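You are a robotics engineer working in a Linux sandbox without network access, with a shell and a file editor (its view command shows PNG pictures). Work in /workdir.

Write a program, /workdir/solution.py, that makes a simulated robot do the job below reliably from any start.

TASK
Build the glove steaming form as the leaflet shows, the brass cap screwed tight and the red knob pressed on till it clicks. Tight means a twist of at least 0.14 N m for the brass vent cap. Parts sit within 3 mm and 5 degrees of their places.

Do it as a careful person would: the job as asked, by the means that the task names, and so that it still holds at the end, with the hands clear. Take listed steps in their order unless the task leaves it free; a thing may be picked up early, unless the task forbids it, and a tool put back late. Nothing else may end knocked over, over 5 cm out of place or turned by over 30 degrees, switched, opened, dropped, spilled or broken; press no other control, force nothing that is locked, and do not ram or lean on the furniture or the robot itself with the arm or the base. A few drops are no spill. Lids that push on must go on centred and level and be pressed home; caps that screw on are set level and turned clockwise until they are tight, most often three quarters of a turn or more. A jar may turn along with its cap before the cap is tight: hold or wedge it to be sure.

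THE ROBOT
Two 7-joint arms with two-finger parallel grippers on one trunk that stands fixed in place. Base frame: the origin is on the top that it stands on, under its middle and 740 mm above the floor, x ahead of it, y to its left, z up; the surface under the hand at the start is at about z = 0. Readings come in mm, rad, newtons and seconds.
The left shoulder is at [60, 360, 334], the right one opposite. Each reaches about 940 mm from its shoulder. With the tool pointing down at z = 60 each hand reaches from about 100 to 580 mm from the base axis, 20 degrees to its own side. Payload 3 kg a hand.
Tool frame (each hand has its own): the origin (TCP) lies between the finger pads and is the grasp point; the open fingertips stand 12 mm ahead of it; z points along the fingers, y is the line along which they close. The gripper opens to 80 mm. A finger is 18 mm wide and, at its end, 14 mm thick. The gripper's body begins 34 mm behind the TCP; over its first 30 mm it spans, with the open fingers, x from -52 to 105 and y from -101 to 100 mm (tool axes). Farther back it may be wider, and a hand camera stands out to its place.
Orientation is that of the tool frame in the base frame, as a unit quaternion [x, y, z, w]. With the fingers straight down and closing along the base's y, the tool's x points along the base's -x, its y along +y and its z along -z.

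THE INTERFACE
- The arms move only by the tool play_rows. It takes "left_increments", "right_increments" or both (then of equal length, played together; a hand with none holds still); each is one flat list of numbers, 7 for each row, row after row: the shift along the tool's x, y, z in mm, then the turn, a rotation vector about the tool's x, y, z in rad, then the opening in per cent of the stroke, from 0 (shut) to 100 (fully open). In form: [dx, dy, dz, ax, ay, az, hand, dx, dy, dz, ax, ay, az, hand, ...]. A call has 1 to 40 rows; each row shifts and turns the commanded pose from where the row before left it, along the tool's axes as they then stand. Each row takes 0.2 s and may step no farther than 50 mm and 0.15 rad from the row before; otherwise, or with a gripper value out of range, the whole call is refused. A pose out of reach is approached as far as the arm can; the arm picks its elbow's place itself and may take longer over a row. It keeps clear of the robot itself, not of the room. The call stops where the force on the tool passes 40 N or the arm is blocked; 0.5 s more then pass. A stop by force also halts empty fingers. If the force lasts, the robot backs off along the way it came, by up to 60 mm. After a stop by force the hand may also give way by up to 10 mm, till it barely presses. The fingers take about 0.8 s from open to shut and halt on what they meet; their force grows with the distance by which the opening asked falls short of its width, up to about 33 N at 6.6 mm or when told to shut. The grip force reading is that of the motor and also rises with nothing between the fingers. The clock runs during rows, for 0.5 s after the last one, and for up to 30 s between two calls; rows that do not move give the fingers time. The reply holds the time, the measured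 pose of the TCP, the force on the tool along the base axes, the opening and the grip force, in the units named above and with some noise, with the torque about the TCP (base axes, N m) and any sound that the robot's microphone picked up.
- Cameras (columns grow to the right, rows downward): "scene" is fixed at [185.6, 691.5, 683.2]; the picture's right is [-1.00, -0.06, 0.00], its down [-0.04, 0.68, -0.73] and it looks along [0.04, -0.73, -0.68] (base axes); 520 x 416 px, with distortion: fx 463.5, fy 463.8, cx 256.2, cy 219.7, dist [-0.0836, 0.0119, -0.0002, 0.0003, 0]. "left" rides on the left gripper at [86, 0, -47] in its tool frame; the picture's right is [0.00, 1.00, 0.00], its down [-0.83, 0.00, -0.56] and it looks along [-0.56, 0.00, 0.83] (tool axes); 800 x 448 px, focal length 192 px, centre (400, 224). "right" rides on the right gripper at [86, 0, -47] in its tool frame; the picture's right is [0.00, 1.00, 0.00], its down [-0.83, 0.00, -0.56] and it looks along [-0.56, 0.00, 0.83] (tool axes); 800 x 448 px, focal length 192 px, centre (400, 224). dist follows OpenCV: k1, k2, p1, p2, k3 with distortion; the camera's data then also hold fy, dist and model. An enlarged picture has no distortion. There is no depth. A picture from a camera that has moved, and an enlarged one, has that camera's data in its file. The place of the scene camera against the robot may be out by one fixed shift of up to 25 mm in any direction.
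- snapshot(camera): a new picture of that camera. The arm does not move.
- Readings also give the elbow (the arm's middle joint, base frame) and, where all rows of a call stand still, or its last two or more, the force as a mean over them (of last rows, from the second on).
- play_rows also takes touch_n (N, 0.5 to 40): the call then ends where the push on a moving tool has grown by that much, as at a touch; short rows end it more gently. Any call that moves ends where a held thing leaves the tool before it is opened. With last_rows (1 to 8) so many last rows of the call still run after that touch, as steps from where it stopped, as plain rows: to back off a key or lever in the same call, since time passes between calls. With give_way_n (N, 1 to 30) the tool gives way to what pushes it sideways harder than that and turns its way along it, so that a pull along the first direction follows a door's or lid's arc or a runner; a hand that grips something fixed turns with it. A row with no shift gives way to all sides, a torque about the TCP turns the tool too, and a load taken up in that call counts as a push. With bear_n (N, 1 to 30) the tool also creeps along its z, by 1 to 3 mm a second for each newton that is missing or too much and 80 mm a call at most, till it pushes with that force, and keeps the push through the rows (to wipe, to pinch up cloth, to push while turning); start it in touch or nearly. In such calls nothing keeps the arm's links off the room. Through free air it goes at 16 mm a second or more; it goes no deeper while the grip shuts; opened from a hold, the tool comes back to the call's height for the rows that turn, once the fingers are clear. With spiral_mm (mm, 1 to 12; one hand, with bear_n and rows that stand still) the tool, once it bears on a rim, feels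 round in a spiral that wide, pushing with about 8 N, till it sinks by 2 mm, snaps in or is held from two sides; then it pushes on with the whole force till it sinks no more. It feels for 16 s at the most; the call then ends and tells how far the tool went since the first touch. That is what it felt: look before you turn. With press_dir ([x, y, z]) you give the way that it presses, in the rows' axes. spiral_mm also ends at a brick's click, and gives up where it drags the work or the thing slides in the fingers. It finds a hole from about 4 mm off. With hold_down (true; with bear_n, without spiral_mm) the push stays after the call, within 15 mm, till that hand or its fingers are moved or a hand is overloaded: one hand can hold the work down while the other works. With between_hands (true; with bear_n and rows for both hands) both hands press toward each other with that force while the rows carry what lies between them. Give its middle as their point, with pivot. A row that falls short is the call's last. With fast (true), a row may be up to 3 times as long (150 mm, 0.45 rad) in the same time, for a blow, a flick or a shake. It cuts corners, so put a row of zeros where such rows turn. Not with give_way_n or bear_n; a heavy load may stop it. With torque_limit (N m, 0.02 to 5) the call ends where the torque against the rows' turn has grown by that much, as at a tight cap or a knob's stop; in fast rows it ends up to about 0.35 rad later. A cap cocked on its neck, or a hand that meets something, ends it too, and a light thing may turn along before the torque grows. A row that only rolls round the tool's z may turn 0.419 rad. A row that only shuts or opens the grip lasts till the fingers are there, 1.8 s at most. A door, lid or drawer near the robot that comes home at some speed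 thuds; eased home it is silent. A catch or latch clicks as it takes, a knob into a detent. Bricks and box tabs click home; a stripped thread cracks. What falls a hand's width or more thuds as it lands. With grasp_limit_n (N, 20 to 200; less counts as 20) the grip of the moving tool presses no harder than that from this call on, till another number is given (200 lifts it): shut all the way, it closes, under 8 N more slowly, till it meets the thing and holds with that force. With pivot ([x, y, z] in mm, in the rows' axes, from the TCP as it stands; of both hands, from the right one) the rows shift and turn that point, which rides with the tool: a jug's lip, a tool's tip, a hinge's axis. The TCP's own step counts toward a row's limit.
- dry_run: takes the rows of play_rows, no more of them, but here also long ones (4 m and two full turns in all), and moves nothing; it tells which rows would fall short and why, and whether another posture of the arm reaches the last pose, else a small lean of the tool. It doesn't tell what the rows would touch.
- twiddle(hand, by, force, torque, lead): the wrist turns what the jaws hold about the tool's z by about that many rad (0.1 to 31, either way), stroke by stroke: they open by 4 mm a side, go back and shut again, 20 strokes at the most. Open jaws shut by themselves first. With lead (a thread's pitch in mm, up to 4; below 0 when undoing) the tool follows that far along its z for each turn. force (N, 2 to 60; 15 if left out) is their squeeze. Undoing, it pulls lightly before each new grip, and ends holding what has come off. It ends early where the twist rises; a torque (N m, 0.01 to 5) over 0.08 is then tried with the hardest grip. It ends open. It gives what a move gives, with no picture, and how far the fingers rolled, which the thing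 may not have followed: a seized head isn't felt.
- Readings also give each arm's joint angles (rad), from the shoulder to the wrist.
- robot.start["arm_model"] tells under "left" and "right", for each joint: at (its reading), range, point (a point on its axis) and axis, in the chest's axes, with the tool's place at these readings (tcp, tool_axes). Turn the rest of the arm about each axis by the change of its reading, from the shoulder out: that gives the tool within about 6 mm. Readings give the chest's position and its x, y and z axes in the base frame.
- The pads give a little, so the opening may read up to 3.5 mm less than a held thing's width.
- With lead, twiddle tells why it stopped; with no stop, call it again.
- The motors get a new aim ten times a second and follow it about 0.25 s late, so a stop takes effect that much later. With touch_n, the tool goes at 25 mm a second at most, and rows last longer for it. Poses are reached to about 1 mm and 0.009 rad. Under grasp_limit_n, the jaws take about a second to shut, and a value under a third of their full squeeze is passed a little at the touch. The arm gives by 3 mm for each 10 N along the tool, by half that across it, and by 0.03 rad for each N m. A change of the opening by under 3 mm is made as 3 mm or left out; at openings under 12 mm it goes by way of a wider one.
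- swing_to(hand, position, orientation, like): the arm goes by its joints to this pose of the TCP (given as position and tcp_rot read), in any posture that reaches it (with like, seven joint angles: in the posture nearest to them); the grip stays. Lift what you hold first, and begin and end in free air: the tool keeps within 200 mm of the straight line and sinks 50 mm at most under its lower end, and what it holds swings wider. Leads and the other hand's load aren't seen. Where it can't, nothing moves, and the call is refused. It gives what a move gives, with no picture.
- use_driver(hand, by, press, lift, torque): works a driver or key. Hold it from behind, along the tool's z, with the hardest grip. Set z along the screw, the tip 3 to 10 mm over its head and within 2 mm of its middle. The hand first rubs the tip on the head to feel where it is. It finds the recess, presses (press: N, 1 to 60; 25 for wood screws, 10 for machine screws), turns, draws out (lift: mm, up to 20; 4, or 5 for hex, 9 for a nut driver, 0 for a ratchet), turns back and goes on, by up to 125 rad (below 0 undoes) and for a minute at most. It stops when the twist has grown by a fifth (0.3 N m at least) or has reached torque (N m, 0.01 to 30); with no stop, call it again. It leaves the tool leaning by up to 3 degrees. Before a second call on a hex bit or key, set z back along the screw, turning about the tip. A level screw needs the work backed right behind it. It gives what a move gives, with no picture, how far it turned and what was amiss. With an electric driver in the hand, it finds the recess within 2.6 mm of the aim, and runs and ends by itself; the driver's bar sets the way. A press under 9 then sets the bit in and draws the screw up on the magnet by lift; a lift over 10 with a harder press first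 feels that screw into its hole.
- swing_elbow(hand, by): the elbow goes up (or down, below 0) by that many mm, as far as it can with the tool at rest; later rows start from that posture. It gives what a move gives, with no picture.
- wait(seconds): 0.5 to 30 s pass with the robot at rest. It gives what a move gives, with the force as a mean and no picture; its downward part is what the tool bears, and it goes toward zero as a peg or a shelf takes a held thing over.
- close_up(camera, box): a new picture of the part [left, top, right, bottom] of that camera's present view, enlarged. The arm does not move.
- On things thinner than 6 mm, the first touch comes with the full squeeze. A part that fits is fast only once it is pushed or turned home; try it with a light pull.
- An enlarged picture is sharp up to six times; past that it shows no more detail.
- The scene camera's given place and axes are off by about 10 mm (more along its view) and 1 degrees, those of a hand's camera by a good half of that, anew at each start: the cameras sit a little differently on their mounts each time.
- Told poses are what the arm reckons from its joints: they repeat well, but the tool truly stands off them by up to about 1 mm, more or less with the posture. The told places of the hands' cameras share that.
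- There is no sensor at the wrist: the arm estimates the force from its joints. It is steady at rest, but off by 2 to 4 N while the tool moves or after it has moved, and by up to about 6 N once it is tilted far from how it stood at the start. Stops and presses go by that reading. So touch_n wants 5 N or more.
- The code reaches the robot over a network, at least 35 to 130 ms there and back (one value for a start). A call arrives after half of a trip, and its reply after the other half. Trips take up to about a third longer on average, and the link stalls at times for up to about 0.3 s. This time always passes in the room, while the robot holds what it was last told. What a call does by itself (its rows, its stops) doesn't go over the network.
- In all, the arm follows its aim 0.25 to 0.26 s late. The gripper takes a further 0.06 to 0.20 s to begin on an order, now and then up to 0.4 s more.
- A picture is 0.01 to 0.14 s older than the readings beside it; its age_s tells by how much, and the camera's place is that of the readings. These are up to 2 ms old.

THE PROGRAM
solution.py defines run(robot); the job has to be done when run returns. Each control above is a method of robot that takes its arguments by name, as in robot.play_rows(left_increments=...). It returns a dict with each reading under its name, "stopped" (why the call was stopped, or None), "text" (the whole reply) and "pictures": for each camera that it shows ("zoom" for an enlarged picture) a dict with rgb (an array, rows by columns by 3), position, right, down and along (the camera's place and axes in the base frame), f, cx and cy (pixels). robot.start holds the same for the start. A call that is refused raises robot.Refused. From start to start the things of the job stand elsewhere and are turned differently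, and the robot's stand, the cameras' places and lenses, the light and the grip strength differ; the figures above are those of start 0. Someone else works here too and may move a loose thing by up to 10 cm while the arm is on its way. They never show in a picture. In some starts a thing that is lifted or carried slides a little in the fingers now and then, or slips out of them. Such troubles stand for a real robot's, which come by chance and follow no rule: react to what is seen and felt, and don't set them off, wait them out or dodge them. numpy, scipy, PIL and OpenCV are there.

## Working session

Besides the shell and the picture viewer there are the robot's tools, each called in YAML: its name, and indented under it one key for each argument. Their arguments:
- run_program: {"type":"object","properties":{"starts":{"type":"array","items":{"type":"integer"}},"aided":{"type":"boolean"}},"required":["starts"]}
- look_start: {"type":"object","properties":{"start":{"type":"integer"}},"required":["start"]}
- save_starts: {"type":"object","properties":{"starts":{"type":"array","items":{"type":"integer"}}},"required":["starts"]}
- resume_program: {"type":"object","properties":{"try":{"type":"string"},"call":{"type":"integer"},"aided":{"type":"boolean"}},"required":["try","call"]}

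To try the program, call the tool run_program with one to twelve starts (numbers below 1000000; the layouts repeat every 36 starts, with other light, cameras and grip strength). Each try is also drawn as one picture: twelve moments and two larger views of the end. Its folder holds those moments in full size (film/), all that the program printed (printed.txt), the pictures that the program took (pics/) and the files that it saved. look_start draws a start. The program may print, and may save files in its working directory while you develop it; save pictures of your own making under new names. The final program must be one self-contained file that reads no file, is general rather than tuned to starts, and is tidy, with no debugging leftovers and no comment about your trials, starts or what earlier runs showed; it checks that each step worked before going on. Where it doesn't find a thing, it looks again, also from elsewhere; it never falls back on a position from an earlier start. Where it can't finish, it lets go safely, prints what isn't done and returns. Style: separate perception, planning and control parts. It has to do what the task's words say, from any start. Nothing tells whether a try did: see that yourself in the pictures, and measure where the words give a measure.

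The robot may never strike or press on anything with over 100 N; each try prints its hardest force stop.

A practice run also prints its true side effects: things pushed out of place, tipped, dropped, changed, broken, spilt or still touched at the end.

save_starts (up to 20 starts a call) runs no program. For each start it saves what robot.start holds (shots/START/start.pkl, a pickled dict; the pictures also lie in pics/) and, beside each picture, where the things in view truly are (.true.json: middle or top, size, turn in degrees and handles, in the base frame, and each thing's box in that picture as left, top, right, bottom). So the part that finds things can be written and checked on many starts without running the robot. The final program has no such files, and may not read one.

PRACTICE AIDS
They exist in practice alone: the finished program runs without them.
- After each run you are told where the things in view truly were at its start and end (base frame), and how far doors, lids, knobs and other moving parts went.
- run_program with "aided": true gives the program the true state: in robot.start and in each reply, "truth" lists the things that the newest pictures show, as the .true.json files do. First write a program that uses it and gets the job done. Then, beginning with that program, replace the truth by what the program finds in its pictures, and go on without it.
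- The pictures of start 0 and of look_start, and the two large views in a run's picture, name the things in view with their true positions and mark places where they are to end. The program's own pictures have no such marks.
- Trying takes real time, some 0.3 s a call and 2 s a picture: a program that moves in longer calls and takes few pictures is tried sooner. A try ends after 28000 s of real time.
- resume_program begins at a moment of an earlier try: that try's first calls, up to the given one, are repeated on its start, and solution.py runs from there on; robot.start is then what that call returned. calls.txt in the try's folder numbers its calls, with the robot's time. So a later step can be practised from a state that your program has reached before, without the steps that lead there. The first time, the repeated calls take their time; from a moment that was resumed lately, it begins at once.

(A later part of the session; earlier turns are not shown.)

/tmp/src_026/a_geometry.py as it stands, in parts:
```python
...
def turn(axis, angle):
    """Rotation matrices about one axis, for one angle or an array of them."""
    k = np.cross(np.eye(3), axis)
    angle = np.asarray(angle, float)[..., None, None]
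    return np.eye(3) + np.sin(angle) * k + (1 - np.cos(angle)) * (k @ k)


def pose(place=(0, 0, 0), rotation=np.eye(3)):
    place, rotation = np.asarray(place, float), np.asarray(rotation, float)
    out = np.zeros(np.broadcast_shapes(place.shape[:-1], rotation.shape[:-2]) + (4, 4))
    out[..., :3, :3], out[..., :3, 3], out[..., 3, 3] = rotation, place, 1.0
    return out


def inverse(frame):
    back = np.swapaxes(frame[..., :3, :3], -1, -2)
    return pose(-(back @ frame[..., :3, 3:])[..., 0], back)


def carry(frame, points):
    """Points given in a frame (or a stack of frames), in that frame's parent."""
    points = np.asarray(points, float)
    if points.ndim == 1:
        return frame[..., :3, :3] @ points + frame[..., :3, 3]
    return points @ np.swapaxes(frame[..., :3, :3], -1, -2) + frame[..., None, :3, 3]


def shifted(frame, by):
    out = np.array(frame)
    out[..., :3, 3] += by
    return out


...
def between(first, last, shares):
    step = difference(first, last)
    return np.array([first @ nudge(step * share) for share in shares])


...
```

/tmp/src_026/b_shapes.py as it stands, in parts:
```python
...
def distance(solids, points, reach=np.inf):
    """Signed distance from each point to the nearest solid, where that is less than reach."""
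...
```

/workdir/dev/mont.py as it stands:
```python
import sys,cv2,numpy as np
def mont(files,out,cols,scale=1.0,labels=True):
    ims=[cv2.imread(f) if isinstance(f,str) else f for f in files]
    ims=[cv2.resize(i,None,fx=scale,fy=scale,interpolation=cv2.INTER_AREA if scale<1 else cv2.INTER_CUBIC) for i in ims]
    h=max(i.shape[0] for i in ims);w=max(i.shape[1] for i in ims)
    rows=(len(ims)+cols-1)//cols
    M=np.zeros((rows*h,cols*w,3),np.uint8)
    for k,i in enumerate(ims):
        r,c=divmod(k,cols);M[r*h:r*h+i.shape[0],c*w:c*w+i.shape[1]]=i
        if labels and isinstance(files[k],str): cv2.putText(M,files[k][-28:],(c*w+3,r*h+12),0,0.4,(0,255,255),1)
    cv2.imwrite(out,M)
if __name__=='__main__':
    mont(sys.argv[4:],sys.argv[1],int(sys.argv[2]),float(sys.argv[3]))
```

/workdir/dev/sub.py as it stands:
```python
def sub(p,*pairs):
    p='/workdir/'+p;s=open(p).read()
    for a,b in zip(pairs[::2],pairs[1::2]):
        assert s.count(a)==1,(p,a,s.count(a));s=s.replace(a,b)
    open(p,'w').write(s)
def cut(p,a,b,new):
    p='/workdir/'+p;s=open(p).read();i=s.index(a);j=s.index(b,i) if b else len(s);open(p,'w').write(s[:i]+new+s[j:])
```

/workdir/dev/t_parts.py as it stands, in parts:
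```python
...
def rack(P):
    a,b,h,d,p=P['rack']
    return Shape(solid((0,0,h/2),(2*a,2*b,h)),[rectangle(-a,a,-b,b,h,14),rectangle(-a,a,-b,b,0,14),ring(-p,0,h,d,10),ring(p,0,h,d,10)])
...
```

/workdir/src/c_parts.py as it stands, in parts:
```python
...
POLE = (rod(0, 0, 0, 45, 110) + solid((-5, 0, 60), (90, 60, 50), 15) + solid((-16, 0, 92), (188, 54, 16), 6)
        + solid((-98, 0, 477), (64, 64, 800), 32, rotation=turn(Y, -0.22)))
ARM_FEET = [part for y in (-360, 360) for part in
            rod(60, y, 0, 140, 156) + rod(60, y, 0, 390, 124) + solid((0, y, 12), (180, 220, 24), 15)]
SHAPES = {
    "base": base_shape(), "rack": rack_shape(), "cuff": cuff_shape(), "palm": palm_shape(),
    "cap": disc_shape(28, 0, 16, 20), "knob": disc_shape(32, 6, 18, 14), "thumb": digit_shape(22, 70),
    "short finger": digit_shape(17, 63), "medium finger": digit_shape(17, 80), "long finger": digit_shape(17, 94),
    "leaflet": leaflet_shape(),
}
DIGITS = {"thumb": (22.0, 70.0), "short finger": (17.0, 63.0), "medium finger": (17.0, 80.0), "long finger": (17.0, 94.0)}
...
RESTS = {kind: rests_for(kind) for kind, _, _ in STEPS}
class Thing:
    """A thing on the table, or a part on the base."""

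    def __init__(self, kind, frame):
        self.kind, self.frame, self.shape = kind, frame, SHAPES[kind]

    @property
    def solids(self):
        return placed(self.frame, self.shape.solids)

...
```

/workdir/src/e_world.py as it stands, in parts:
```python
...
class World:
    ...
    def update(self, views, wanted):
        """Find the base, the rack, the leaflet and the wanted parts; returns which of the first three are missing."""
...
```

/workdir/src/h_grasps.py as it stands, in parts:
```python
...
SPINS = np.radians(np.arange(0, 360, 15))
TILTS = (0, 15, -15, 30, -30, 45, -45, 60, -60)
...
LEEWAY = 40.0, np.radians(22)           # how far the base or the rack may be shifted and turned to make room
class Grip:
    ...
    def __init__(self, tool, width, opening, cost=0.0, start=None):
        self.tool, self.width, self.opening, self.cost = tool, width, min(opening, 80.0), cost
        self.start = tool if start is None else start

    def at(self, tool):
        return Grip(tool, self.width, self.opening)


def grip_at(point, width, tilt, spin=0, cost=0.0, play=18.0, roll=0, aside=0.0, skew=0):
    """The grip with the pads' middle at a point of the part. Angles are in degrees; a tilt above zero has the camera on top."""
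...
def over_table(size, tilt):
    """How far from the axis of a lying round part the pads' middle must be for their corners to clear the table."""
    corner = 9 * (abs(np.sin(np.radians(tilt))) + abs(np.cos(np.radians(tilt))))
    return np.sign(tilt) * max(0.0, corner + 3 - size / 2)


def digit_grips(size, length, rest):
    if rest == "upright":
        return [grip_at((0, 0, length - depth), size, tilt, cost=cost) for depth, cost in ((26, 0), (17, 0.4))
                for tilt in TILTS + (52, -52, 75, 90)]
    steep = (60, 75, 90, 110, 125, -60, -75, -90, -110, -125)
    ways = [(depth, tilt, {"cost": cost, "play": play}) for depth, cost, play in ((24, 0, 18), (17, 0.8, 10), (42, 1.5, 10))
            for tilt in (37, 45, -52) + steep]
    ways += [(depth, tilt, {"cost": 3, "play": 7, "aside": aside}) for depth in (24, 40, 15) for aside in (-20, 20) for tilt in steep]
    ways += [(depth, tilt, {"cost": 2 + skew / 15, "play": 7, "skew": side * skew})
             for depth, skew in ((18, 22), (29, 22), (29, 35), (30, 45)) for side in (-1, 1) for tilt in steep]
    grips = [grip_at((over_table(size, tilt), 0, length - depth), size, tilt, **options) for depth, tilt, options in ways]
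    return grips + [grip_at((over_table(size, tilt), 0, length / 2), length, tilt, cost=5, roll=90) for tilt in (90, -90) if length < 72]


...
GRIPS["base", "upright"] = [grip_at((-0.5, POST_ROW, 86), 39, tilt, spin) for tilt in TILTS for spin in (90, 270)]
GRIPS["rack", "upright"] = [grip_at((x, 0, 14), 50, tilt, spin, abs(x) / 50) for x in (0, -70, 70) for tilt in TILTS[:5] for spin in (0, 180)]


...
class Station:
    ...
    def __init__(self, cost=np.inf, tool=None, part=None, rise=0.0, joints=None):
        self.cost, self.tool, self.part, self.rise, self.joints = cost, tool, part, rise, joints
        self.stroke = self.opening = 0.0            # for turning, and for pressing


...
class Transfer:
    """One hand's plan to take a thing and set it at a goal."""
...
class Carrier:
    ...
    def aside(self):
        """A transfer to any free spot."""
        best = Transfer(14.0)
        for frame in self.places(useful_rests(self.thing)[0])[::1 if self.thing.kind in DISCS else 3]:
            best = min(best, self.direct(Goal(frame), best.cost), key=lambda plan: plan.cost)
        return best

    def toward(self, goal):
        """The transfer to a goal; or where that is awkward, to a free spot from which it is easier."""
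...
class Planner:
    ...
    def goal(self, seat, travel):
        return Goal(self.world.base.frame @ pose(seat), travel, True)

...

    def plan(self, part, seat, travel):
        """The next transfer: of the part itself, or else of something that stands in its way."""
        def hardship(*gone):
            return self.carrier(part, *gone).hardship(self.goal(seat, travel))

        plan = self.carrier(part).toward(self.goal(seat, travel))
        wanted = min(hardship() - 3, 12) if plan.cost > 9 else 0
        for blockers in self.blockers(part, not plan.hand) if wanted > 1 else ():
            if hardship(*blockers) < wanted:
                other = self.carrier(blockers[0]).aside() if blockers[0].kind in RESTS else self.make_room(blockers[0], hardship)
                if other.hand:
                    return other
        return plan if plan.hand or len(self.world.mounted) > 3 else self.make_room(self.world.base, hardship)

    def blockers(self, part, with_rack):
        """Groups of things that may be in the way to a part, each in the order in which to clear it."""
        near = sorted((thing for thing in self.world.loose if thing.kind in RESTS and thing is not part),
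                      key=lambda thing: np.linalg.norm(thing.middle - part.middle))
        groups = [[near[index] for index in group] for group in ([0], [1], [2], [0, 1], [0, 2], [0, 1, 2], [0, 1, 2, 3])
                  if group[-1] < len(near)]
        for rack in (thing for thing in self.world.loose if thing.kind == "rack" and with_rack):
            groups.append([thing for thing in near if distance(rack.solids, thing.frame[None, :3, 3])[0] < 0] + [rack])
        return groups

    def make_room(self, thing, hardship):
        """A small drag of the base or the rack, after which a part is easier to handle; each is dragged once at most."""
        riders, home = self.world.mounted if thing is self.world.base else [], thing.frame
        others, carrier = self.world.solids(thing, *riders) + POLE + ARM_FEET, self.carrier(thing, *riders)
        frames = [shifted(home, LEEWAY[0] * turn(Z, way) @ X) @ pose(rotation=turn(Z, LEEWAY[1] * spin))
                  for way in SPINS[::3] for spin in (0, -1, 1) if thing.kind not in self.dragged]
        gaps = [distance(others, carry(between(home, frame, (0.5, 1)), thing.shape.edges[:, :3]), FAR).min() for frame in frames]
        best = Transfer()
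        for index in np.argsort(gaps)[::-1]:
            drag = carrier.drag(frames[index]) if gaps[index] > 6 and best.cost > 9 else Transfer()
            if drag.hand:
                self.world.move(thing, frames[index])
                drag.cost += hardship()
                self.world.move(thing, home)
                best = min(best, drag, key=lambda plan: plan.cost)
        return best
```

```bash
cd /workdir && cat src/e_world.py
```

```text
# =============================================================================
# Perception: what is where on the table
# =============================================================================

CELL, CORNER, MAP_SIZE = 2.0, np.array([-20.0, -860.0]), (340, 800)        # the map of the table, in cells along x and y
TINTS = {"cap": "brass", "knob": "red", **dict.fromkeys(DIGITS, "grey")}

# Before the table has been seen: as high as the leaflet and the parts may stand. After that: what no picture shows.
UNSEEN = solid((530, 0, 135), (420, 1500, 270)) + solid((300, 0, 55), (640, 1500, 110))
CLUTTER_HEIGHT = 45.0
FAR_SIDE = solid((660, 0, CLUTTER_HEIGHT / 2), (100, 1700, CLUTTER_HEIGHT))


class Stance:
    """A way that a kind of thing rests on the table, and how to search for it: by its outline at one height,
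    at each of some turns (degrees). The doubts are the other poses that the same outline may stand for."""

    def __init__(self, kind, height, turns=(0,), doubts=(np.eye(4),), rest=np.eye(4)):
        self.kind, self.height, self.turns, self.doubts, self.rest = kind, height, np.radians(turns), doubts, rest


EITHER_WAY = pose(rotation=turn(Z, [0, np.pi]))
STANCES = [
    Stance("base", 22, range(0, 180, 4), EITHER_WAY), Stance("rack", RACK_HEIGHT, range(0, 180, 3)),
    Stance("leaflet", 0, np.arange(-135, -44, 1.5), pose(grid(range(-42, 43, 7), [0], [0]))),
    Stance("cuff", CUFF_HEIGHT, range(0, 180, 10), EITHER_WAY), Stance("palm", PALM_HEIGHT, range(0, 180, 6), EITHER_WAY),
    Stance("cap", 15), Stance("knob", 17),
    *(Stance(kind, length - size / 2) for kind, (size, length) in DIGITS.items()),
    *(Stance(kind, size / 2, range(0, 360, 10), rest=RESTS[kind]["lying"]) for kind, (size, _) in DIGITS.items()),
]


def to_table(cells):
    return CORNER + CELL * np.asarray(cells, float)


def square(size):
    return np.ones((int(size / CELL) | 1,) * 2, np.uint8)


class Survey:
    """Pictures of the whole table, laid onto level planes to search for things of a known shape."""

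    def __init__(self, pictures):
        self.pictures, self._fields = pictures, {}
        self.hues = [self._hues(picture) for picture in pictures]
        self.green = [self._green(hues) for hues in self.hues]
        self.bare = np.max([self._from_above(picture, green & ~picture.blocked, 0.0)
                            for picture, green in zip(pictures, self.green)], 0)
        self.top = np.zeros_like(self.bare)
        wide = cv2.morphologyEx(self.bare, cv2.MORPH_OPEN, square(50))
        if wide.any():
            cv2.fillConvexPoly(self.top, cv2.convexHull(cv2.findNonZero(wide)), 1)

    @staticmethod
    def _hues(picture):
        """How green, how warm and how light each pixel is."""
        red, green, blue = cv2.split(np.log(cv2.GaussianBlur(picture.rgb.astype(np.float32), (0, 0), 1.2) + 8))
        return np.dstack([green - (red + blue) / 2, (red - blue) / 2, green / 5])

    @staticmethod
    def _green(hues):
        """Which pixels have the table's colour."""
        some = hues[::8, ::8].reshape(-1, 3)
        some = some[np.abs(some[:, 1]) < 0.25]
        green, warm, _ = np.median(some[some[:, 0] >= np.percentile(some[:, 0], 60)], 0)
        return np.hypot(np.minimum(hues[..., 0] - green, 0), hues[..., 1] - warm) < 0.45 * green

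    @staticmethod
    def _from_above(picture, image, height):
        """What goes with a picture's pixels, laid onto the map at a height."""
        cells = grid((100, 200), (300, 500))
        pixels = picture.project(np.c_[to_table(cells), np.full(4, height)])
        warp = cv2.getPerspectiveTransform(cells.astype(np.float32), pixels.astype(np.float32))
        return cv2.warpPerspective(image.astype(np.uint8) if image.dtype == bool else image, warp, MAP_SIZE,
                                   flags=cv2.INTER_LINEAR | cv2.WARP_INVERSE_MAP)

    def _field(self, height):
        """The edges at a height, as the pictures agree on them."""
        if height not in self._fields:
            total, views = 0.0, 0.5
            for picture, hues in zip(self.pictures, self.hues):
                seen = cv2.erode(self._from_above(picture, ~picture.blocked, height), square(14))[..., None]
                total, views = total + seen * edge_field(self._from_above(picture, hues, height), 0.5, 4e-4), views + seen
            self._fields[height] = (total / views).astype(np.float32)
        return self._fields[height]

    def guesses(self, stance, count):
        """The poses on the table at which the outline of a stance shows best."""
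        shape, eye = SHAPES[stance.kind].at(stance.rest), 1e4 * Z
        points, tangents = shape.rims(eye)
        keep = (np.abs(points[:, 2] - stance.height) < 5) & (np.abs(tangents[:, 2]) < 0.3) & shape.in_sight(points, eye)
        points, normals = points[keep], unit(np.cross(tangents[keep], Z))
        span = np.linalg.norm(points[:, :2], axis=1).max()
        coarse = int(span / 60) + 1
        cell, half = CELL * coarse, int(span / CELL / coarse) + 2
        field = cv2.GaussianBlur(self._field(stance.height), (0, 0), 0.7 * coarse)[::coarse, ::coarse]
        best, angles = np.zeros(field.shape[:2], np.float32), np.zeros(field.shape[:2])
        for angle in stance.turns:
            columns, rows = np.round((points @ turn(Z, angle).T)[:, :2] / cell).astype(int).T + half
            kernel = np.zeros((2 * half + 1, 2 * half + 1, 2), np.float32)
            np.add.at(kernel, (rows, columns), doubled(normals @ turn(Z, angle).T))
            score = sum(cv2.filter2D(field[..., k], -1, kernel[..., k], borderType=cv2.BORDER_CONSTANT) for k in (0, 1))
            angles[score > best] = angle
            best = np.maximum(best, score)
        best *= cv2.dilate(self.top, square(max(span, 20)))[::coarse, ::coarse]
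        for _ in range(count):
            spot = cv2.minMaxLoc(best)[3]
            cv2.circle(best, spot, int(0.5 * span / cell) + 2, 0, -1)
            yield pose((*to_table(np.multiply(spot, coarse)), 0), turn(Z, angles[spot[::-1]]))

    def tint(self, point):
        """The colour that a point has in most pictures."""
        tints = ["unseen"]
        for picture, hues, table in zip(self.pictures, self.hues, self.green):
            pixel = picture.project(point[None])
            if picture.shows(pixel)[0]:
                spot = tuple(pixel[0, ::-1].astype(int))
                green, warm, _ = hues[spot]
                tints.insert(0, "table" if table[spot] else "red" if green < -0.22 else "brass" if warm > 0.25 else "grey")
        return max(tints, key=lambda tint: tints.count(tint) - 0.5 * (tint in ("table", "unseen")))

    def check(self, stance, guess, others, shape=None):
        """The thing that fits the pictures near a guess, and the share of its edges that shows."""
        shape, turning = (shape or SHAPES[stance.kind]).at(stance.rest), 0.05 * (len(stance.turns) > 1)
        found = max((fit(shape, guess @ doubt, self.pictures, (4, 4, 0, 0, 0, turning), (7, 4, 2), others) for doubt in stance.doubts),
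                    key=lambda found: found.share)
        thing = Thing(stance.kind, found.frame @ stance.rest)
        if thing.kind in DIGITS:
            found.share *= 0.55 + min(self.shine(thing), 0.55)
        tint = self.tint(np.r_[thing.middle[:2], stance.height + stance.rest[2, 3] * thing.upright])
        return found.share * (found.count > 15) * (tint == TINTS.get(stance.kind, tint)), thing

    def best(self, stance, shape=None):
        return max((self.check(stance, guess, (), shape) for guess in self.guesses(stance, 2)), key=lambda pair: pair[0])

    def shine(self, digit):
        """How much brighter than its surroundings the round tip of a thumb or finger is, which tells its length."""
        size, length = DIGITS[digit.kind]
        centre, circle, gains = carry(digit.frame, (length - size / 2) * Z), turn(Z, np.arange(16) * np.pi / 8)[:, :2, 0], []
        for picture in self.pictures:
            pixels = picture.project(centre) + picture.scale(centre) * size * np.multiply.outer((0.09, 0.24, 0.68), circle)
            if picture.shows(pixels).all():
                blue = np.log(sample(picture.rgb, pixels)[..., 2] + 8.0)
                gains.append(blue[:2].mean() - np.median(blue[2]))
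        return np.sum(gains) / (len(gains) + 0.2)

    def clutter(self, known):
        """Boxes around whatever else lies on the table."""
        views = sum(cv2.erode(self._from_above(picture, ~picture.cover(known) & ~picture.blocked, 0.0), square(16))
                    for picture in self.pictures)
        unknown = cv2.morphologyEx(self.top * (views > 0) * (1 - self.bare), cv2.MORPH_OPEN, square(20))
        boxes = []
        for column, row, columns, rows, _ in cv2.connectedComponentsWithStats(unknown)[2][1:]:
            low, high = to_table((column, row)) - 4, to_table((column + columns, row + rows)) + 4
            high[0] = high[0] if high[0] < 530 else 700
            boxes += solid((*(low + high) / 2, CLUTTER_HEIGHT / 2), (*(high - low), CLUTTER_HEIGHT), 15)
        return boxes

    def spots(self):
        """Places well inside the table's edges, and in easy reach."""
        spots = grid(np.arange(200, 480, 20), np.arange(-460, 461, 20), [15])
        columns, rows = ((spots[:, :2] - CORNER) / CELL).astype(int).T
        return spots[cv2.erode(self.top, square(140))[rows, columns] > 0]


class World:
    """The loose things, the parts that sit on the base, and whatever else is in the way."""

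    def __init__(self):
        self.loose, self.mounted, self.clutter, self.base, self.spots = [], [], UNSEEN, None, None
        self.fallen = set()         # the kinds of part that may rest in any way, and on the base's plate too

    def solids(self, *without):
        things = self.loose + self.mounted + ([self.base] if self.base else [])
        return self.clutter + [part for thing in things if thing not in without for part in thing.solids]

    def form(self, count=None):
        """The base with its parts, or with the first so many of them, as one shape."""
        shape = SHAPES["base"]
        for part in self.mounted[:count]:
            shape = shape + part.shape.at(inverse(self.base.frame) @ part.frame)
        return shape

    def move(self, thing, frame):
        """Note a thing's new pose; the base takes its parts along."""
        for part in self.mounted if thing is self.base else ():
            part.frame = frame @ inverse(thing.frame) @ part.frame
        thing.frame = frame

    def update(self, views, wanted):
        """Find the base, the rack, the leaflet and the wanted parts; returns which of the first three are missing."""
        pictures = [picture for _, *pictures in views for picture in pictures]
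        if len(wanted) == len(STEPS):       # only the full table has landmarks enough to check the cameras by
            survey = Survey(pictures)
            adjust_cameras([survey.best(stance)[1] for stance in STANCES if stance.kind not in (*DIGITS, "leaflet")], views)
        survey, self.loose, missing = Survey(pictures), [], []
        for stance in STANCES[:3]:
            shape = self.form() if stance.kind == "base" else None
            share, thing = survey.best(stance, shape)
            if share < 0.8 * CLEAR:
                missing.append(stance.kind)
            elif shape:
                self.base = self.base or thing
                self.move(self.base, thing.frame)
            else:
                self.loose.append(thing)
        self.clutter = POLE + ARM_FEET
        self._add_parts(survey, list(wanted))
        self.clutter, self.spots = UNSEEN if "leaflet" in missing else FAR_SIDE + survey.clutter(self.solids()), survey.spots()
        return missing

    def _add_parts(self, survey, wanted):
        """Take the clearest of all parts that seem to be there, as long as they are wanted and have room."""
        racks, others = [thing for thing in self.loose if thing.kind == "rack"], self.solids()
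        guesses = [(stance, guess) for stance in STANCES if stance.kind in wanted for guess in survey.guesses(stance, 6)]
        guesses += [(Stance(kind, length - size / 2, rest=pose((0, 0, RACK_HEIGHT - PEG))), rack.frame @ pose((x, 0, 0)))
                    for rack in racks for x in RACK_HOLES for kind, (size, length) in DIGITS.items() if kind in wanted]
        found = [survey.check(stance, guess, others) for stance, guess in guesses
                 if self._has_room(Thing(stance.kind, guess @ stance.rest))]
        for share, thing in sorted(found, key=lambda pair: -pair[0]):
            if share > CLEAR and thing.kind in wanted and self._has_room(thing):
                wanted.remove(thing.kind)
                self.loose.append(thing)

    def _has_room(self, thing):
        """Whether a thing would stand neither in nor on another one, save in the rack."""
        core = carry(thing.frame, thing.shape.edges[::4, :3] * (0.5, 0.5, 1))
        in_rack = thing.upright and thing.frame[2, 3] > 1
        core = core[core[:, 2] > RACK_HEIGHT + 4] if in_rack else np.vstack([core, core * (1, 1, 0) + Z])
        return distance(self.solids(), core, 5.0).min() > 0
```

```bash
cd /workdir && export OMP_NUM_THREADS=1 OPENBLAS_NUM_THREADS=1 && python - <<'EOF'
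exec(open('dev/sub.py').read())
sub('src/h_grasps.py','''        return [grip_at((0, 0, length - depth), size, tilt, cost=cost) for depth, cost in ((26, 0), (17, 0.4))
                for tilt in TILTS + (52, -52, 75, 90)]
''','''        grips = [grip_at((0, 0, length - depth), size, tilt, cost=cost) for depth, cost in ((26, 0), (17, 0.4))
                 for tilt in TILTS + (52, -52, 75, 90)]
        return grips + [grip_at((over_table(size, tilt), 0, length - 24), size, tilt, cost=2) for tilt in (37, 45, 60, 75, -52, -60)]
''','''GRIPS["rack", "upright"] = [grip_at((x, 0, 14), 50, tilt, spin, abs(x) / 50) for x in (0, -70, 70) for tilt in TILTS[:5] for spin in (0, 180)]
''','''GRIPS["rack", "upright"] = [grip_at((x, 0, 16), 50, tilt, spin, abs(x) / 100) for x in (-105, -45, 0, 45, 105)
                            for tilt in (0, 30, -30, 45, -45, 55, 65) for spin in (0, 180)]
''')
cut('src/h_grasps.py','    def plan(self, part, seat, travel):',None,'''    def plan(self, part, seat, travel):
        """The next transfer: of the part itself, or else of something that stands in its way."""
        def hardship(*gone):
            return self.carrier(part, *gone).hardship(self.goal(seat, travel))

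        plan = self.carrier(part).toward(self.goal(seat, travel))
        if plan.cost < 10:
            return plan
        bound = hardship() - 1.5
        for blockers in self.blockers(part):
            cost = hardship(*blockers) + 1.5 * len(blockers) if bound > 6 else np.inf
            other = self.carrier(blockers[0]).aside() if cost < bound else Transfer()
            if other.hand:
                plan, bound = other, cost
        for thing in [thing for thing in self.world.loose if thing.kind == "rack"] + [self.world.base] * (len(self.world.mounted) < 4):
            if bound > 12 and (thing is self.world.base or hardship(thing, *self.world.riders(thing)) < bound - 4):
                drag = self.make_room(thing, hardship)
                if drag.cost < bound:
                    plan, bound = drag, drag.cost
        return plan

    def blockers(self, part):
        """Groups of parts that may be in the way to a part, each in the order in which to clear it."""
        near = sorted((thing for thing in self.world.loose if thing.kind in RESTS and thing is not part),
                      key=lambda thing: np.linalg.norm(thing.middle - part.middle))
        return [[near[index] for index in group] for group in ([0], [1], [2], [0, 1], [0, 2], [0, 1, 2], [0, 1, 2, 3])
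                if group[-1] < len(near)]

    def make_room(self, thing, hardship):
        """A small drag of the base or the rack, after which a part is easier to handle; each is dragged once at most."""
        riders, home = self.world.riders(thing), thing.frame
        others, carrier = self.world.solids(thing, *riders) + POLE + ARM_FEET, self.carrier(thing, *riders)
        carrier.thing = Thing(thing.kind, home, self.world.laden(thing, riders))
        frames = [shifted(home, LEEWAY[0] * turn(Z, way) @ X) @ pose(rotation=turn(Z, LEEWAY[1] * spin))
                  for way in SPINS[::3] for spin in (0, -1, 1) if thing.kind not in self.dragged]
        gaps = [distance(others, carry(between(home, frame, (0.5, 1)), thing.shape.edges[:, :3]), FAR).min() for frame in frames]
        best = Transfer()
        for index in np.argsort(gaps)[::-1]:
            drag = carrier.drag(frames[index]) if gaps[index] > 6 and best.cost > 9 else Transfer()
            if drag.hand:
                self.world.move(thing, frames[index])
                drag.thing, drag.cost = thing, 3 + drag.cost / 2 + hardship()
                self.world.move(thing, home)
                best = min(best, drag, key=lambda plan: plan.cost)
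        return best
''')
sub('src/c_parts.py','''    def __init__(self, kind, frame):
        self.kind, self.frame, self.shape = kind, frame, SHAPES[kind]
''','''    def __init__(self, kind, frame, shape=None):
        self.kind, self.frame, self.shape = kind, frame, shape or SHAPES[kind]
''')
cut('src/e_world.py','    def form(self, count=None):','    def update(self','''    def riders(self, thing):
        """The parts that sit on the base, or stand in the rack."""
        if thing is self.base:
            return self.mounted
        return [part for part in self.loose if part.kind in DIGITS and distance(thing.solids, part.frame[None, :3, 3] + Z)[0] < 0
                and thing.kind == "rack"]

    @staticmethod
    def laden(thing, parts):
        """A thing with parts on it, as one shape."""
        return sum((part.shape.at(inverse(thing.frame) @ part.frame) for part in parts), thing.shape)

    def form(self, count=None):
        """The base with its parts, or with the first so many of them."""
        return self.laden(self.base, self.mounted[:count]) if self.base else SHAPES["base"]

    def move(self, thing, frame):
        """Note a thing's new pose; it takes its riders along."""
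        for part in self.riders(thing):
            part.frame = frame @ inverse(thing.frame) @ part.frame
        thing.frame = frame

''')
EOF
(python dev/sim.py 17 35 30 &  python dev/sim.py 14 15; wait)
```

```text
17 ok 38s cuf>l45:3 bas>l-30:7 pall-30:8 thur60:7 {'mount'}
14 ok 64s med>r-52:4 thu>r90:14 
35 ok 35s med>r-52:4 thu>r-75*:8 
30 ok 23s thu>l-60*:7 thur-52:15 
15 ok 168s lon>r75:5 med>r75:5 cap>r55*:12 knor53:7 thur-52:14 {'mount'}
```

```bash
cd /workdir && cat src/d_vision.py; cat dev/t_up.py dev/env.py; cat solution.py
```

```text
# =============================================================================
# Perception: pictures, and fitting shapes to them
# =============================================================================

_PITCH = turn(Y, -np.arcsin(0.5624))
MOUNT = pose((85.6, 0.0, -47.4), _PITCH @ turn(Z, np.pi / 2))      # the hand camera's told place on the tool
FOCAL, WIDTH, HEIGHT = 192.2, 800, 448
CLEAR = 0.5                 # the share of a thing's edges that has to show for it to count as seen
NUDGE_SIZES = np.array([0.02] * 3 + [2e-4] * 3)
NUDGES = np.array([nudge(step) for step in np.diag(NUDGE_SIZES)])


class Picture:
    """One picture of a hand camera, with the pose of the tool and of the camera."""

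    def __init__(self, shot, place, mount, near=()):
        axes = Rotation.from_matrix(np.c_[shot["right"], shot["down"], shot["along"]]).as_matrix()
        self.tool = pose(place, axes @ MOUNT[:3, :3].T)
        self.frame = self.tool @ mount
        self.focal, self.centre = shot["f"], np.array([shot["cx"], shot["cy"]]) - 0.5
        self.rgb = shot["rgb"]
        self.size = np.array(self.rgb.shape[1::-1])
        self.tones = cv2.GaussianBlur(np.sqrt(self.rgb + np.float32(8)) * 16, (0, 0), 0.7)
        self._slopes, self.blocked = {}, self.cover(near)

    @property
    def eye(self):
        return self.frame[:3, 3]

    @property
    def mount(self):
        return inverse(self.tool) @ self.frame

    def project(self, points):
        local = (points - self.eye) @ self.frame[:3, :3]
        return local[..., :2] / np.maximum(local[..., 2:], 1.0) * self.focal + self.centre

    def across(self, points, tangents):
        """Where edge points show, and the direction across the edge there."""
        pixels = self.project(points)
        along = unit(self.project(points + 0.2 * tangents) - pixels)
        return pixels, along[..., ::-1] * (-1, 1)

    def shows(self, pixels, border=3):
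        """Which pixels lie in the picture, and not on what is right before the lens."""
        inside = np.all((pixels > border) & (pixels < self.size - 1 - border), -1)
        inside[inside] = ~self.blocked[tuple(pixels[inside].astype(int).T[::-1])]
        return inside

    def scale(self, point):
        """Pixels for each mm at a point."""
        return self.focal / max((point - self.eye) @ self.frame[:3, 2], 1.0)

    def on_level(self, pixels, height):
        """The points at a height that show at these pixels."""
        flat = (np.asarray(pixels, float) - self.centre) / self.focal
        rays = np.concatenate([flat, np.ones_like(flat[..., :1])], -1) @ self.frame[:3, :3].T
        return self.eye + rays * (height - self.eye[2]) / np.minimum(rays[..., 2:], -1e-3)

    def slopes(self, blur):
        """The picture's edge field, spread over so many pixels."""
        if blur not in self._slopes:
            self._slopes[blur] = cv2.GaussianBlur(edge_field(self.tones, 1.0, 12.0), (0, 0), blur) * np.hypot(1, blur / 1.6)
        return self._slopes[blur]

    def cover(self, solids):
        """Which pixels show these solids."""
        mask = np.zeros(self.size[::-1], np.uint8)
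        for frame, half, _, _ in solids:
            corners = carry(frame, grid(*zip(-half, half)))
            if np.all((corners - self.eye) @ self.frame[:3, 2] > 1):
                cv2.fillConvexPoly(mask, cv2.convexHull(self.project(corners).astype(np.int32)), 1)
        return mask > 0


def edge_field(image, blur, faint):
    """For each pixel, the direction of the edge there as a doubled angle, and as long as the edge is clear."""
    gx, gy = (cv2.Sobel(image, -1, *order, scale=1 / 8) for order in ((1, 0), (0, 1)))
    field = cv2.GaussianBlur(np.dstack([(gx * gx - gy * gy).sum(2), (2 * gx * gy).sum(2)]), (0, 0), blur)
    return field / (np.linalg.norm(field, axis=2, keepdims=True) + np.float32(faint))


def join(first, second, axis):
    """Two pictures side by side, evened out in brightness along their seam."""
    ends = first.take([-2, -1], axis).mean(axis) + 1, second.take([0, 1], axis).mean(axis) + 1
    gain = np.sqrt(np.median(ends[1] / ends[0], axis=0))
    return np.concatenate([first * gain, second / gain], axis).clip(0, 255).astype(np.uint8)


def sample(image, pixels):
    """An image's values at sub-pixel places."""
    flat = np.ascontiguousarray(pixels, np.float32).reshape(-1, 2)
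    padded = np.resize(flat, (-(-max(len(flat), 1) // 1024) * 1024, 2)).reshape(-1, 1024, 2)
    values = cv2.remap(image, padded, None, cv2.INTER_LINEAR, borderMode=cv2.BORDER_CONSTANT)
    return values.reshape(padded.shape[0] * 1024, -1)[:len(flat)].reshape(pixels.shape[:-1] + image.shape[2:])


def visible_edges(shape, frame, picture, others=()):
    """Points and tangents of the edges that a picture should show, in the shape's frame."""
    back = inverse(frame)
    eye = carry(back, picture.eye)
    points, tangents = shape.rims(eye)
    keep = picture.shows(picture.project(carry(frame, points))) & (angle_between(tangents, eye - points) % np.pi > 0.1)
    keep[keep] = shape.in_sight(points[keep], eye, placed(back, others))
    return points[keep], tangents[keep]


def find_edges(picture, pixels, normals, reach):
    """Across each expected edge: how far off the nearest clear edge lies (pixels), and how clear it is (0 to 1)."""
    offsets = np.arange(-np.ceil(reach) - 2, np.ceil(reach) + 2.1, 0.5)
    along = normals[:, ::-1] * (1, -1)
    spots = (pixels[:, None, None] + offsets[:, None, None] * normals[:, None, None]
             + np.arange(-2, 3)[:, None] * along[:, None, None])
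    profile = sample(picture.tones, np.clip(spots, 0, picture.size - 1)).mean(2)
    slope = np.linalg.norm(profile[:, 2:] - profile[:, :-2], axis=2)
    left, middle, right = slope[:, :-2], slope[:, 1:-1], slope[:, 2:]
    clarity = middle ** 2 / (middle ** 2 + 3.0 ** 2)
    merit = ((middle >= left) & (middle > right)) * clarity * middle ** 0.3 * np.exp(-(offsets[2:-2] / reach) ** 2)
    rows, best = np.arange(len(pixels)), merit.argmax(1)
    a, b, c = left[rows, best], middle[rows, best], right[rows, best]
    found = offsets[2:-2][best] + np.clip(0.25 * (a - c) / np.minimum(a - 2 * b + c, -1e-6), -0.3, 0.3)
    field = sample(picture.slopes(0.3), pixels + found[:, None] * normals)
    aligned = np.sum(unit(field) * doubled(normals), 1) > 0.5
    return found, clarity[rows, best] * aligned * (merit[rows, best] > 0)


def doubled(normals):
    return np.stack([normals[..., 0] ** 2 - normals[..., 1] ** 2, 2 * normals[..., 0] * normals[..., 1]], -1)


def edge_scores(shape, frame, shifts, picture, blur, others=()):
    """How well the shape's edges lie on those of the picture, for each of many poses near a frame."""
    points, tangents = visible_edges(shape, frame, picture, others)
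    if len(points) < 8:
        return np.zeros(len(shifts))
    every = max(1, len(points) // 90)
    points, tangents = points[::every], tangents[::every]
    _, normals = picture.across(carry(frame, points), tangents @ frame[:3, :3].T)
    field = sample(picture.slopes(blur), picture.project(carry(shifts, points)))
    return np.sum(field * doubled(normals), -1).mean(1)


class Fit:
    """A pose found in pictures, and the share of the expected edges that were really there."""

    def __init__(self, frame, share=0.0, count=0):
        self.frame, self.share, self.count = frame, share, count


def measure(shape, frame, picture, reach, others=()):
    """For each edge point: how it would move in the picture with a nudge of the shape and with one of the tool,
    how far off the picture's edge lies, and how clear that is."""
    points, tangents = visible_edges(shape, frame, picture, others)
    pixels, normals = picture.across(carry(frame, points), tangents @ frame[:3, :3].T)
    moves = np.concatenate([frame @ NUDGES, picture.tool @ inverse(NUDGES) @ inverse(picture.tool) @ frame])
    rates = np.sum((picture.project(carry(moves, points)) - pixels) * normals, -1).T / np.tile(NUDGE_SIZES, 2)
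    return (rates, *find_edges(picture, pixels, normals, reach))


def solve(rates, misses, weights, reach, drift, spread):
    """The step that best takes away the misses, heedless of stray ones and held back by a prior."""
    step, spread = np.zeros(len(drift)), np.maximum(spread, 1e-6)
    for width in np.geomspace(reach, max(0.6, reach / 4), 5):
        trusted = rates.T * weights / (1 + ((misses - rates @ step) / width) ** 2) ** 2
        step = np.linalg.solve(trusted @ rates + np.diag(spread ** -2.0), trusted @ misses - drift / spread ** 2)
    return step


def fit(shape, frame, pictures, spread, reach=(8, 5, 3, 2, 2), others=()):
    """Move a shape till its edges lie on those in the pictures.

    spread tells how far it may be from the first pose: three shifts and three turns in its own axes."""
    first, result = frame, Fit(frame)
    for pixels_off in reach:
        measures = [measure(shape, frame, picture, pixels_off, others) for picture in pictures]
        rates, misses, weights = map(np.concatenate, zip(*measures))
        if len(misses) < 8:
            return Fit(frame)
        step = solve(rates[:, :6], misses, weights, pixels_off, difference(first, frame), spread)
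        frame = frame @ nudge(step)
        good = (np.abs(misses - rates[:, :6] @ step) < 1.3) & (weights > 0.3)
        result = Fit(frame, good.mean(), good.sum())
    return result


def find_mount(picture, opening):
    """Where the camera really sits on the tool, from a picture of the gripper's own fingers."""
    jaws = jaw_edges(opening)
    shifts = grid(np.arange(-18, 19), np.arange(-18, 19), np.arange(-30, 31, 2.5)) @ picture.frame[:3, :3].T
    guesses = shifted(np.repeat(picture.tool[None], len(shifts), 0), shifts)
    guess = guesses[edge_scores(jaws, picture.tool, guesses, picture, 2.5).argmax()]
    return fit(jaws, guess, [picture], (9, 9, 9, 0.03, 0.03, 0.03), (6, 4, 3, 2, 2))


def search(shape, frame, axes, picture, steps, spread, others):
    """Fit a shape near a pose, starting from the best of many steps away from it.

    The steps and the spread count along the axes of a pose of their own."""
    local = shape.at(inverse(axes) @ frame)
    guesses = axes @ pose(steps[:, :3], Rotation.from_rotvec(steps[:, 3:]).as_matrix())
    scores = edge_scores(local, axes, guesses, picture, max(2.0, 0.8 * picture.scale(axes[:3, 3])), others)
    reach = np.geomspace(max(4.0, 1.5 * picture.scale(axes[:3, 3])), 2, 4).tolist() + [2]
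    found, other = (fit(local, guess, [picture], spread, reach, others) for guess in (axes, guesses[scores.argmax()]))
    if other.count > 1.15 * found.count + 2 and other.share > found.share:
        found = other
    found.frame = found.frame @ inverse(axes) @ frame
    return found


def find_on_table(thing, picture, others, shape=None):
    """The pose of a thing that rests within a few mm of where it is thought to be."""
    turns = [0.0] if thing.round and thing.upright else np.radians(np.arange(-6, 7, 2))
    steps = grid(np.arange(-9, 9.1, 1.5), np.arange(-9, 9.1, 1.5), [0], [0], [0], turns)
    return search(shape or thing.shape, thing.frame, pose(thing.middle), picture, steps,
                  (3, 3, 0.2, 1e-4, 1e-4, 0.04 * (len(turns) > 1)), others)


def find_in_hand(thing, frame, picture, others):
    """The pose of a held part, which may have slid and turned between the pads."""
    steps = grid(np.arange(-6, 6.1, 1.5), [0], np.arange(-6, 6.1, 1.5), [0], np.radians(np.arange(-16, 17, 4)), [0])
    down, best = picture.tool[:3, :3] @ (picture.tool[2, :3] * (-1, 0, -1)), None
    for slide in (0, 8, 16, 24):
        found = search(thing.shape, shifted(frame, slide * down), picture.tool, picture, steps, (1.0, 0.5, 1.0, 0.008, 0.015, 0.008), others)
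        if not best or found.share > best.share + 0.12 and found.count > best.count:
            best = found
        if best.share > 0.8:
            break
    return best


def find_seated(thing, picture, others):
    """The pose of a part on the form, which may stand proud of its place."""
    steps = grid([0], [0], np.arange(-2, 14.1, 1.0), [0], [0], [0])
    return search(thing.shape, thing.frame, pose(thing.frame[:3, 3]), picture, steps, (0.7, 0.7, 4, 0.015, 0.015, 0.008), others)


def adjust_cameras(things, views):
    """Correct the cameras' places, so that all pictures agree on where the things are.

    views gives for each camera its picture of the gripper's open fingers, then its pictures of the table.
    They all share the camera's error on its mount; each of the latter has a small one of its own."""
    unknowns, spread, measures = things + sum(views, []), [(9, 9, 0, 0, 0, 0.1)] * len(things), []
    for close, *pictures in views:
        spread += [(2, 2, 2, 0.02, 0.02, 0.02)] + [(0.1, 0.1, 0.1, 2e-4, 2e-4, 2e-4)] * len(pictures)
        for thing, picture in [(None, close)] + [(thing, picture) for thing in things for picture in pictures]:
            found = find_on_table(thing, picture, ()) if thing else Fit(close.tool, 1.0)
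            rates, misses, weights = measure(thing.shape if thing else jaw_edges(80.0), found.frame, picture, 2)
            whole = np.zeros((len(misses), len(unknowns), 6))
            whole[:, unknowns.index(close)] = whole[:, unknowns.index(picture)] = rates[:, 6:]
            if thing:
                whole[:, unknowns.index(thing)] = rates[:, :6]
                misses -= rates[:, :6] @ difference(found.frame, thing.frame)
            measures.append((whole.reshape(-1, 6 * len(unknowns)), misses, weights * (found.share > 1.2 * CLEAR)))
    steps = solve(*map(np.concatenate, zip(*measures)), 8, np.zeros(6 * len(unknowns)), np.ravel(spread)).reshape(-1, 6)
    for close, *pictures in views:
        for picture in [close] + pictures:
            step = steps[unknowns.index(close)] + (picture is not close) * steps[unknowns.index(picture)]
            picture.frame = picture.tool @ nudge(step) @ picture.mount
exec(open('/workdir/dev/env.py').read());exec(open('/workdir/dev/sv.py').read());exec(open('/workdir/dev/truth.py').read())
_chk=Survey.check;LOG=[]
def chk(*a): r=_chk(*a);LOG.append(r);return r
Survey.check=chk
ims=[]
for arg in sys.argv[1:]:
    run,_,n=arg.partition(':');n=int(n or 1)
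    o=load_survey(run,n);T,C=from_truth(o['truth']);w=World();t0=time.time()
    if o['base'] is not None: w.base=Thing('base',o['base']);w.mounted=[Thing(*m) for m in o['mounted']]
    LOG.clear();miss=w.update([[c]+P for c,P in load_views(run,o)],o['wanted']);S=Survey(o['pics']);out=[]
    sh={id(t):s for s,t in LOG}
    for t in w.loose+[w.base]:
        c=[x for x in T if x.kind==t.kind];e=min([np.linalg.norm(x.middle-t.middle) for x in c],default=-1)
        a=min([np.degrees(angle_between(x.frame[:3,2*t.round],t.frame[:3,2*t.round])) for x in c],default=0)
        out.append(f"{t.kind[:3]} {sh.get(id(t),max([s for s,x in LOG if x.kind=='base']))*100:.0f}"+(f" e{e:.0f}" if e>2 or e<0 else '')+(f" a{a:.0f}" if a>2 and t.kind!='rack' else ''))
    left=list(o['wanted'])
    for t in w.loose:
        if t.kind in left: left.remove(t.kind)
    far=[f'{s:.2f}{t.kind[:3]}{int(t.upright)}@'+min(w.loose+[w.base],key=lambda u:distance(u.solids,t.middle[None])[0]).kind[:3] for s,t in LOG if s>.4 and t.kind not in('base','rack','leaflet') and all(np.linalg.norm(t.middle-u.middle)>1 for u in w.loose)]
    print(arg[4:],' '.join(out),'MISSING' if miss+left else '',miss+left or '',sorted(far)[::-1][:2],f'{time.time()-t0:.0f}s')
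    im=cv2.cvtColor((S.bare*100+S.top*60).T.copy(),cv2.COLOR_GRAY2BGR)
    for col,sol in(((0,0,255),w.clutter),((0,255,255),C),((0,255,0),[s for t in w.loose+[w.base] for s in t.solids])):
        for f,h,_,_ in sol: cv2.polylines(im,[cv2.convexHull(((carry(f,grid(*zip(-h,h)))[:,:2]-CORNER)/CELL)[:,::-1].astype(np.int32))],True,col,1)
    ims.append(cv2.resize(im,None,fx=.6,fy=.6,interpolation=cv2.INTER_AREA))
mont(ims,'dev/m.png',4)
import sys,glob,pickle,time,os
sys.path.insert(0,'/workdir/dev')
for _f in sorted(glob.glob('/workdir/src/*.py')): exec(compile(open(_f).read(),_f,'exec'))
from mont import mont
np.set_printoptions(precision=2,suppress=True,linewidth=170)
def overlay(pic,shape,frame,others=(),scale=1.0,im=None):
    if im is None: im=cv2.resize(pic.rgb[...,::-1].astype(np.uint8),None,fx=scale,fy=scale,interpolation=cv2.INTER_CUBIC)
    pts,tan=visible_edges(shape,frame,pic,others)
    if not len(pts): return im
    px,n=pic.across(carry(frame,pts),tan@frame[:3,:3].T)
    d,w=find_edges(pic,px,n,2)
    for p,dd,ww in zip(px,d,w):
        cv2.circle(im,tuple(np.round(((p+.5)*scale-.5)*8).astype(int)),10,(0,255,0) if abs(dd)<1.3 and ww>.3 else (255,0,255),-1,cv2.LINE_AA,3)
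    return im
def load_pic(d):
    p=Picture.__new__(Picture);rgb=cv2.imdecode(d['png'],1)
    Picture.__init__(p,dict(right=X,down=Y,along=Z,f=d['focal'],cx=d['centre'][0]+.5,cy=d['centre'][1]+.5,rgb=rgb),np.zeros(3),np.eye(4));p.tool,p.frame=d['tool'],d['frame']
    if 'blocked' in d: p.blocked=cv2.imdecode(d['blocked'],0)>0
    return p
def load_fit(run,n):
    o=pickle.load(open(f'/workdir/runs/{run}/s{n:03d}.pkl','rb'));o['shape']=Shape(o['shape'][0],[o['shape'][1]]);o['pic']=load_pic(o['pic']);return o
USE_TRUTH=True
exec(open('/workdir/dev/env.py').read());exec(open('/workdir/dev/truth.py').read());exec(compile(open('/workdir/dev/hooks.py').read(),'hooks','exec'))
```

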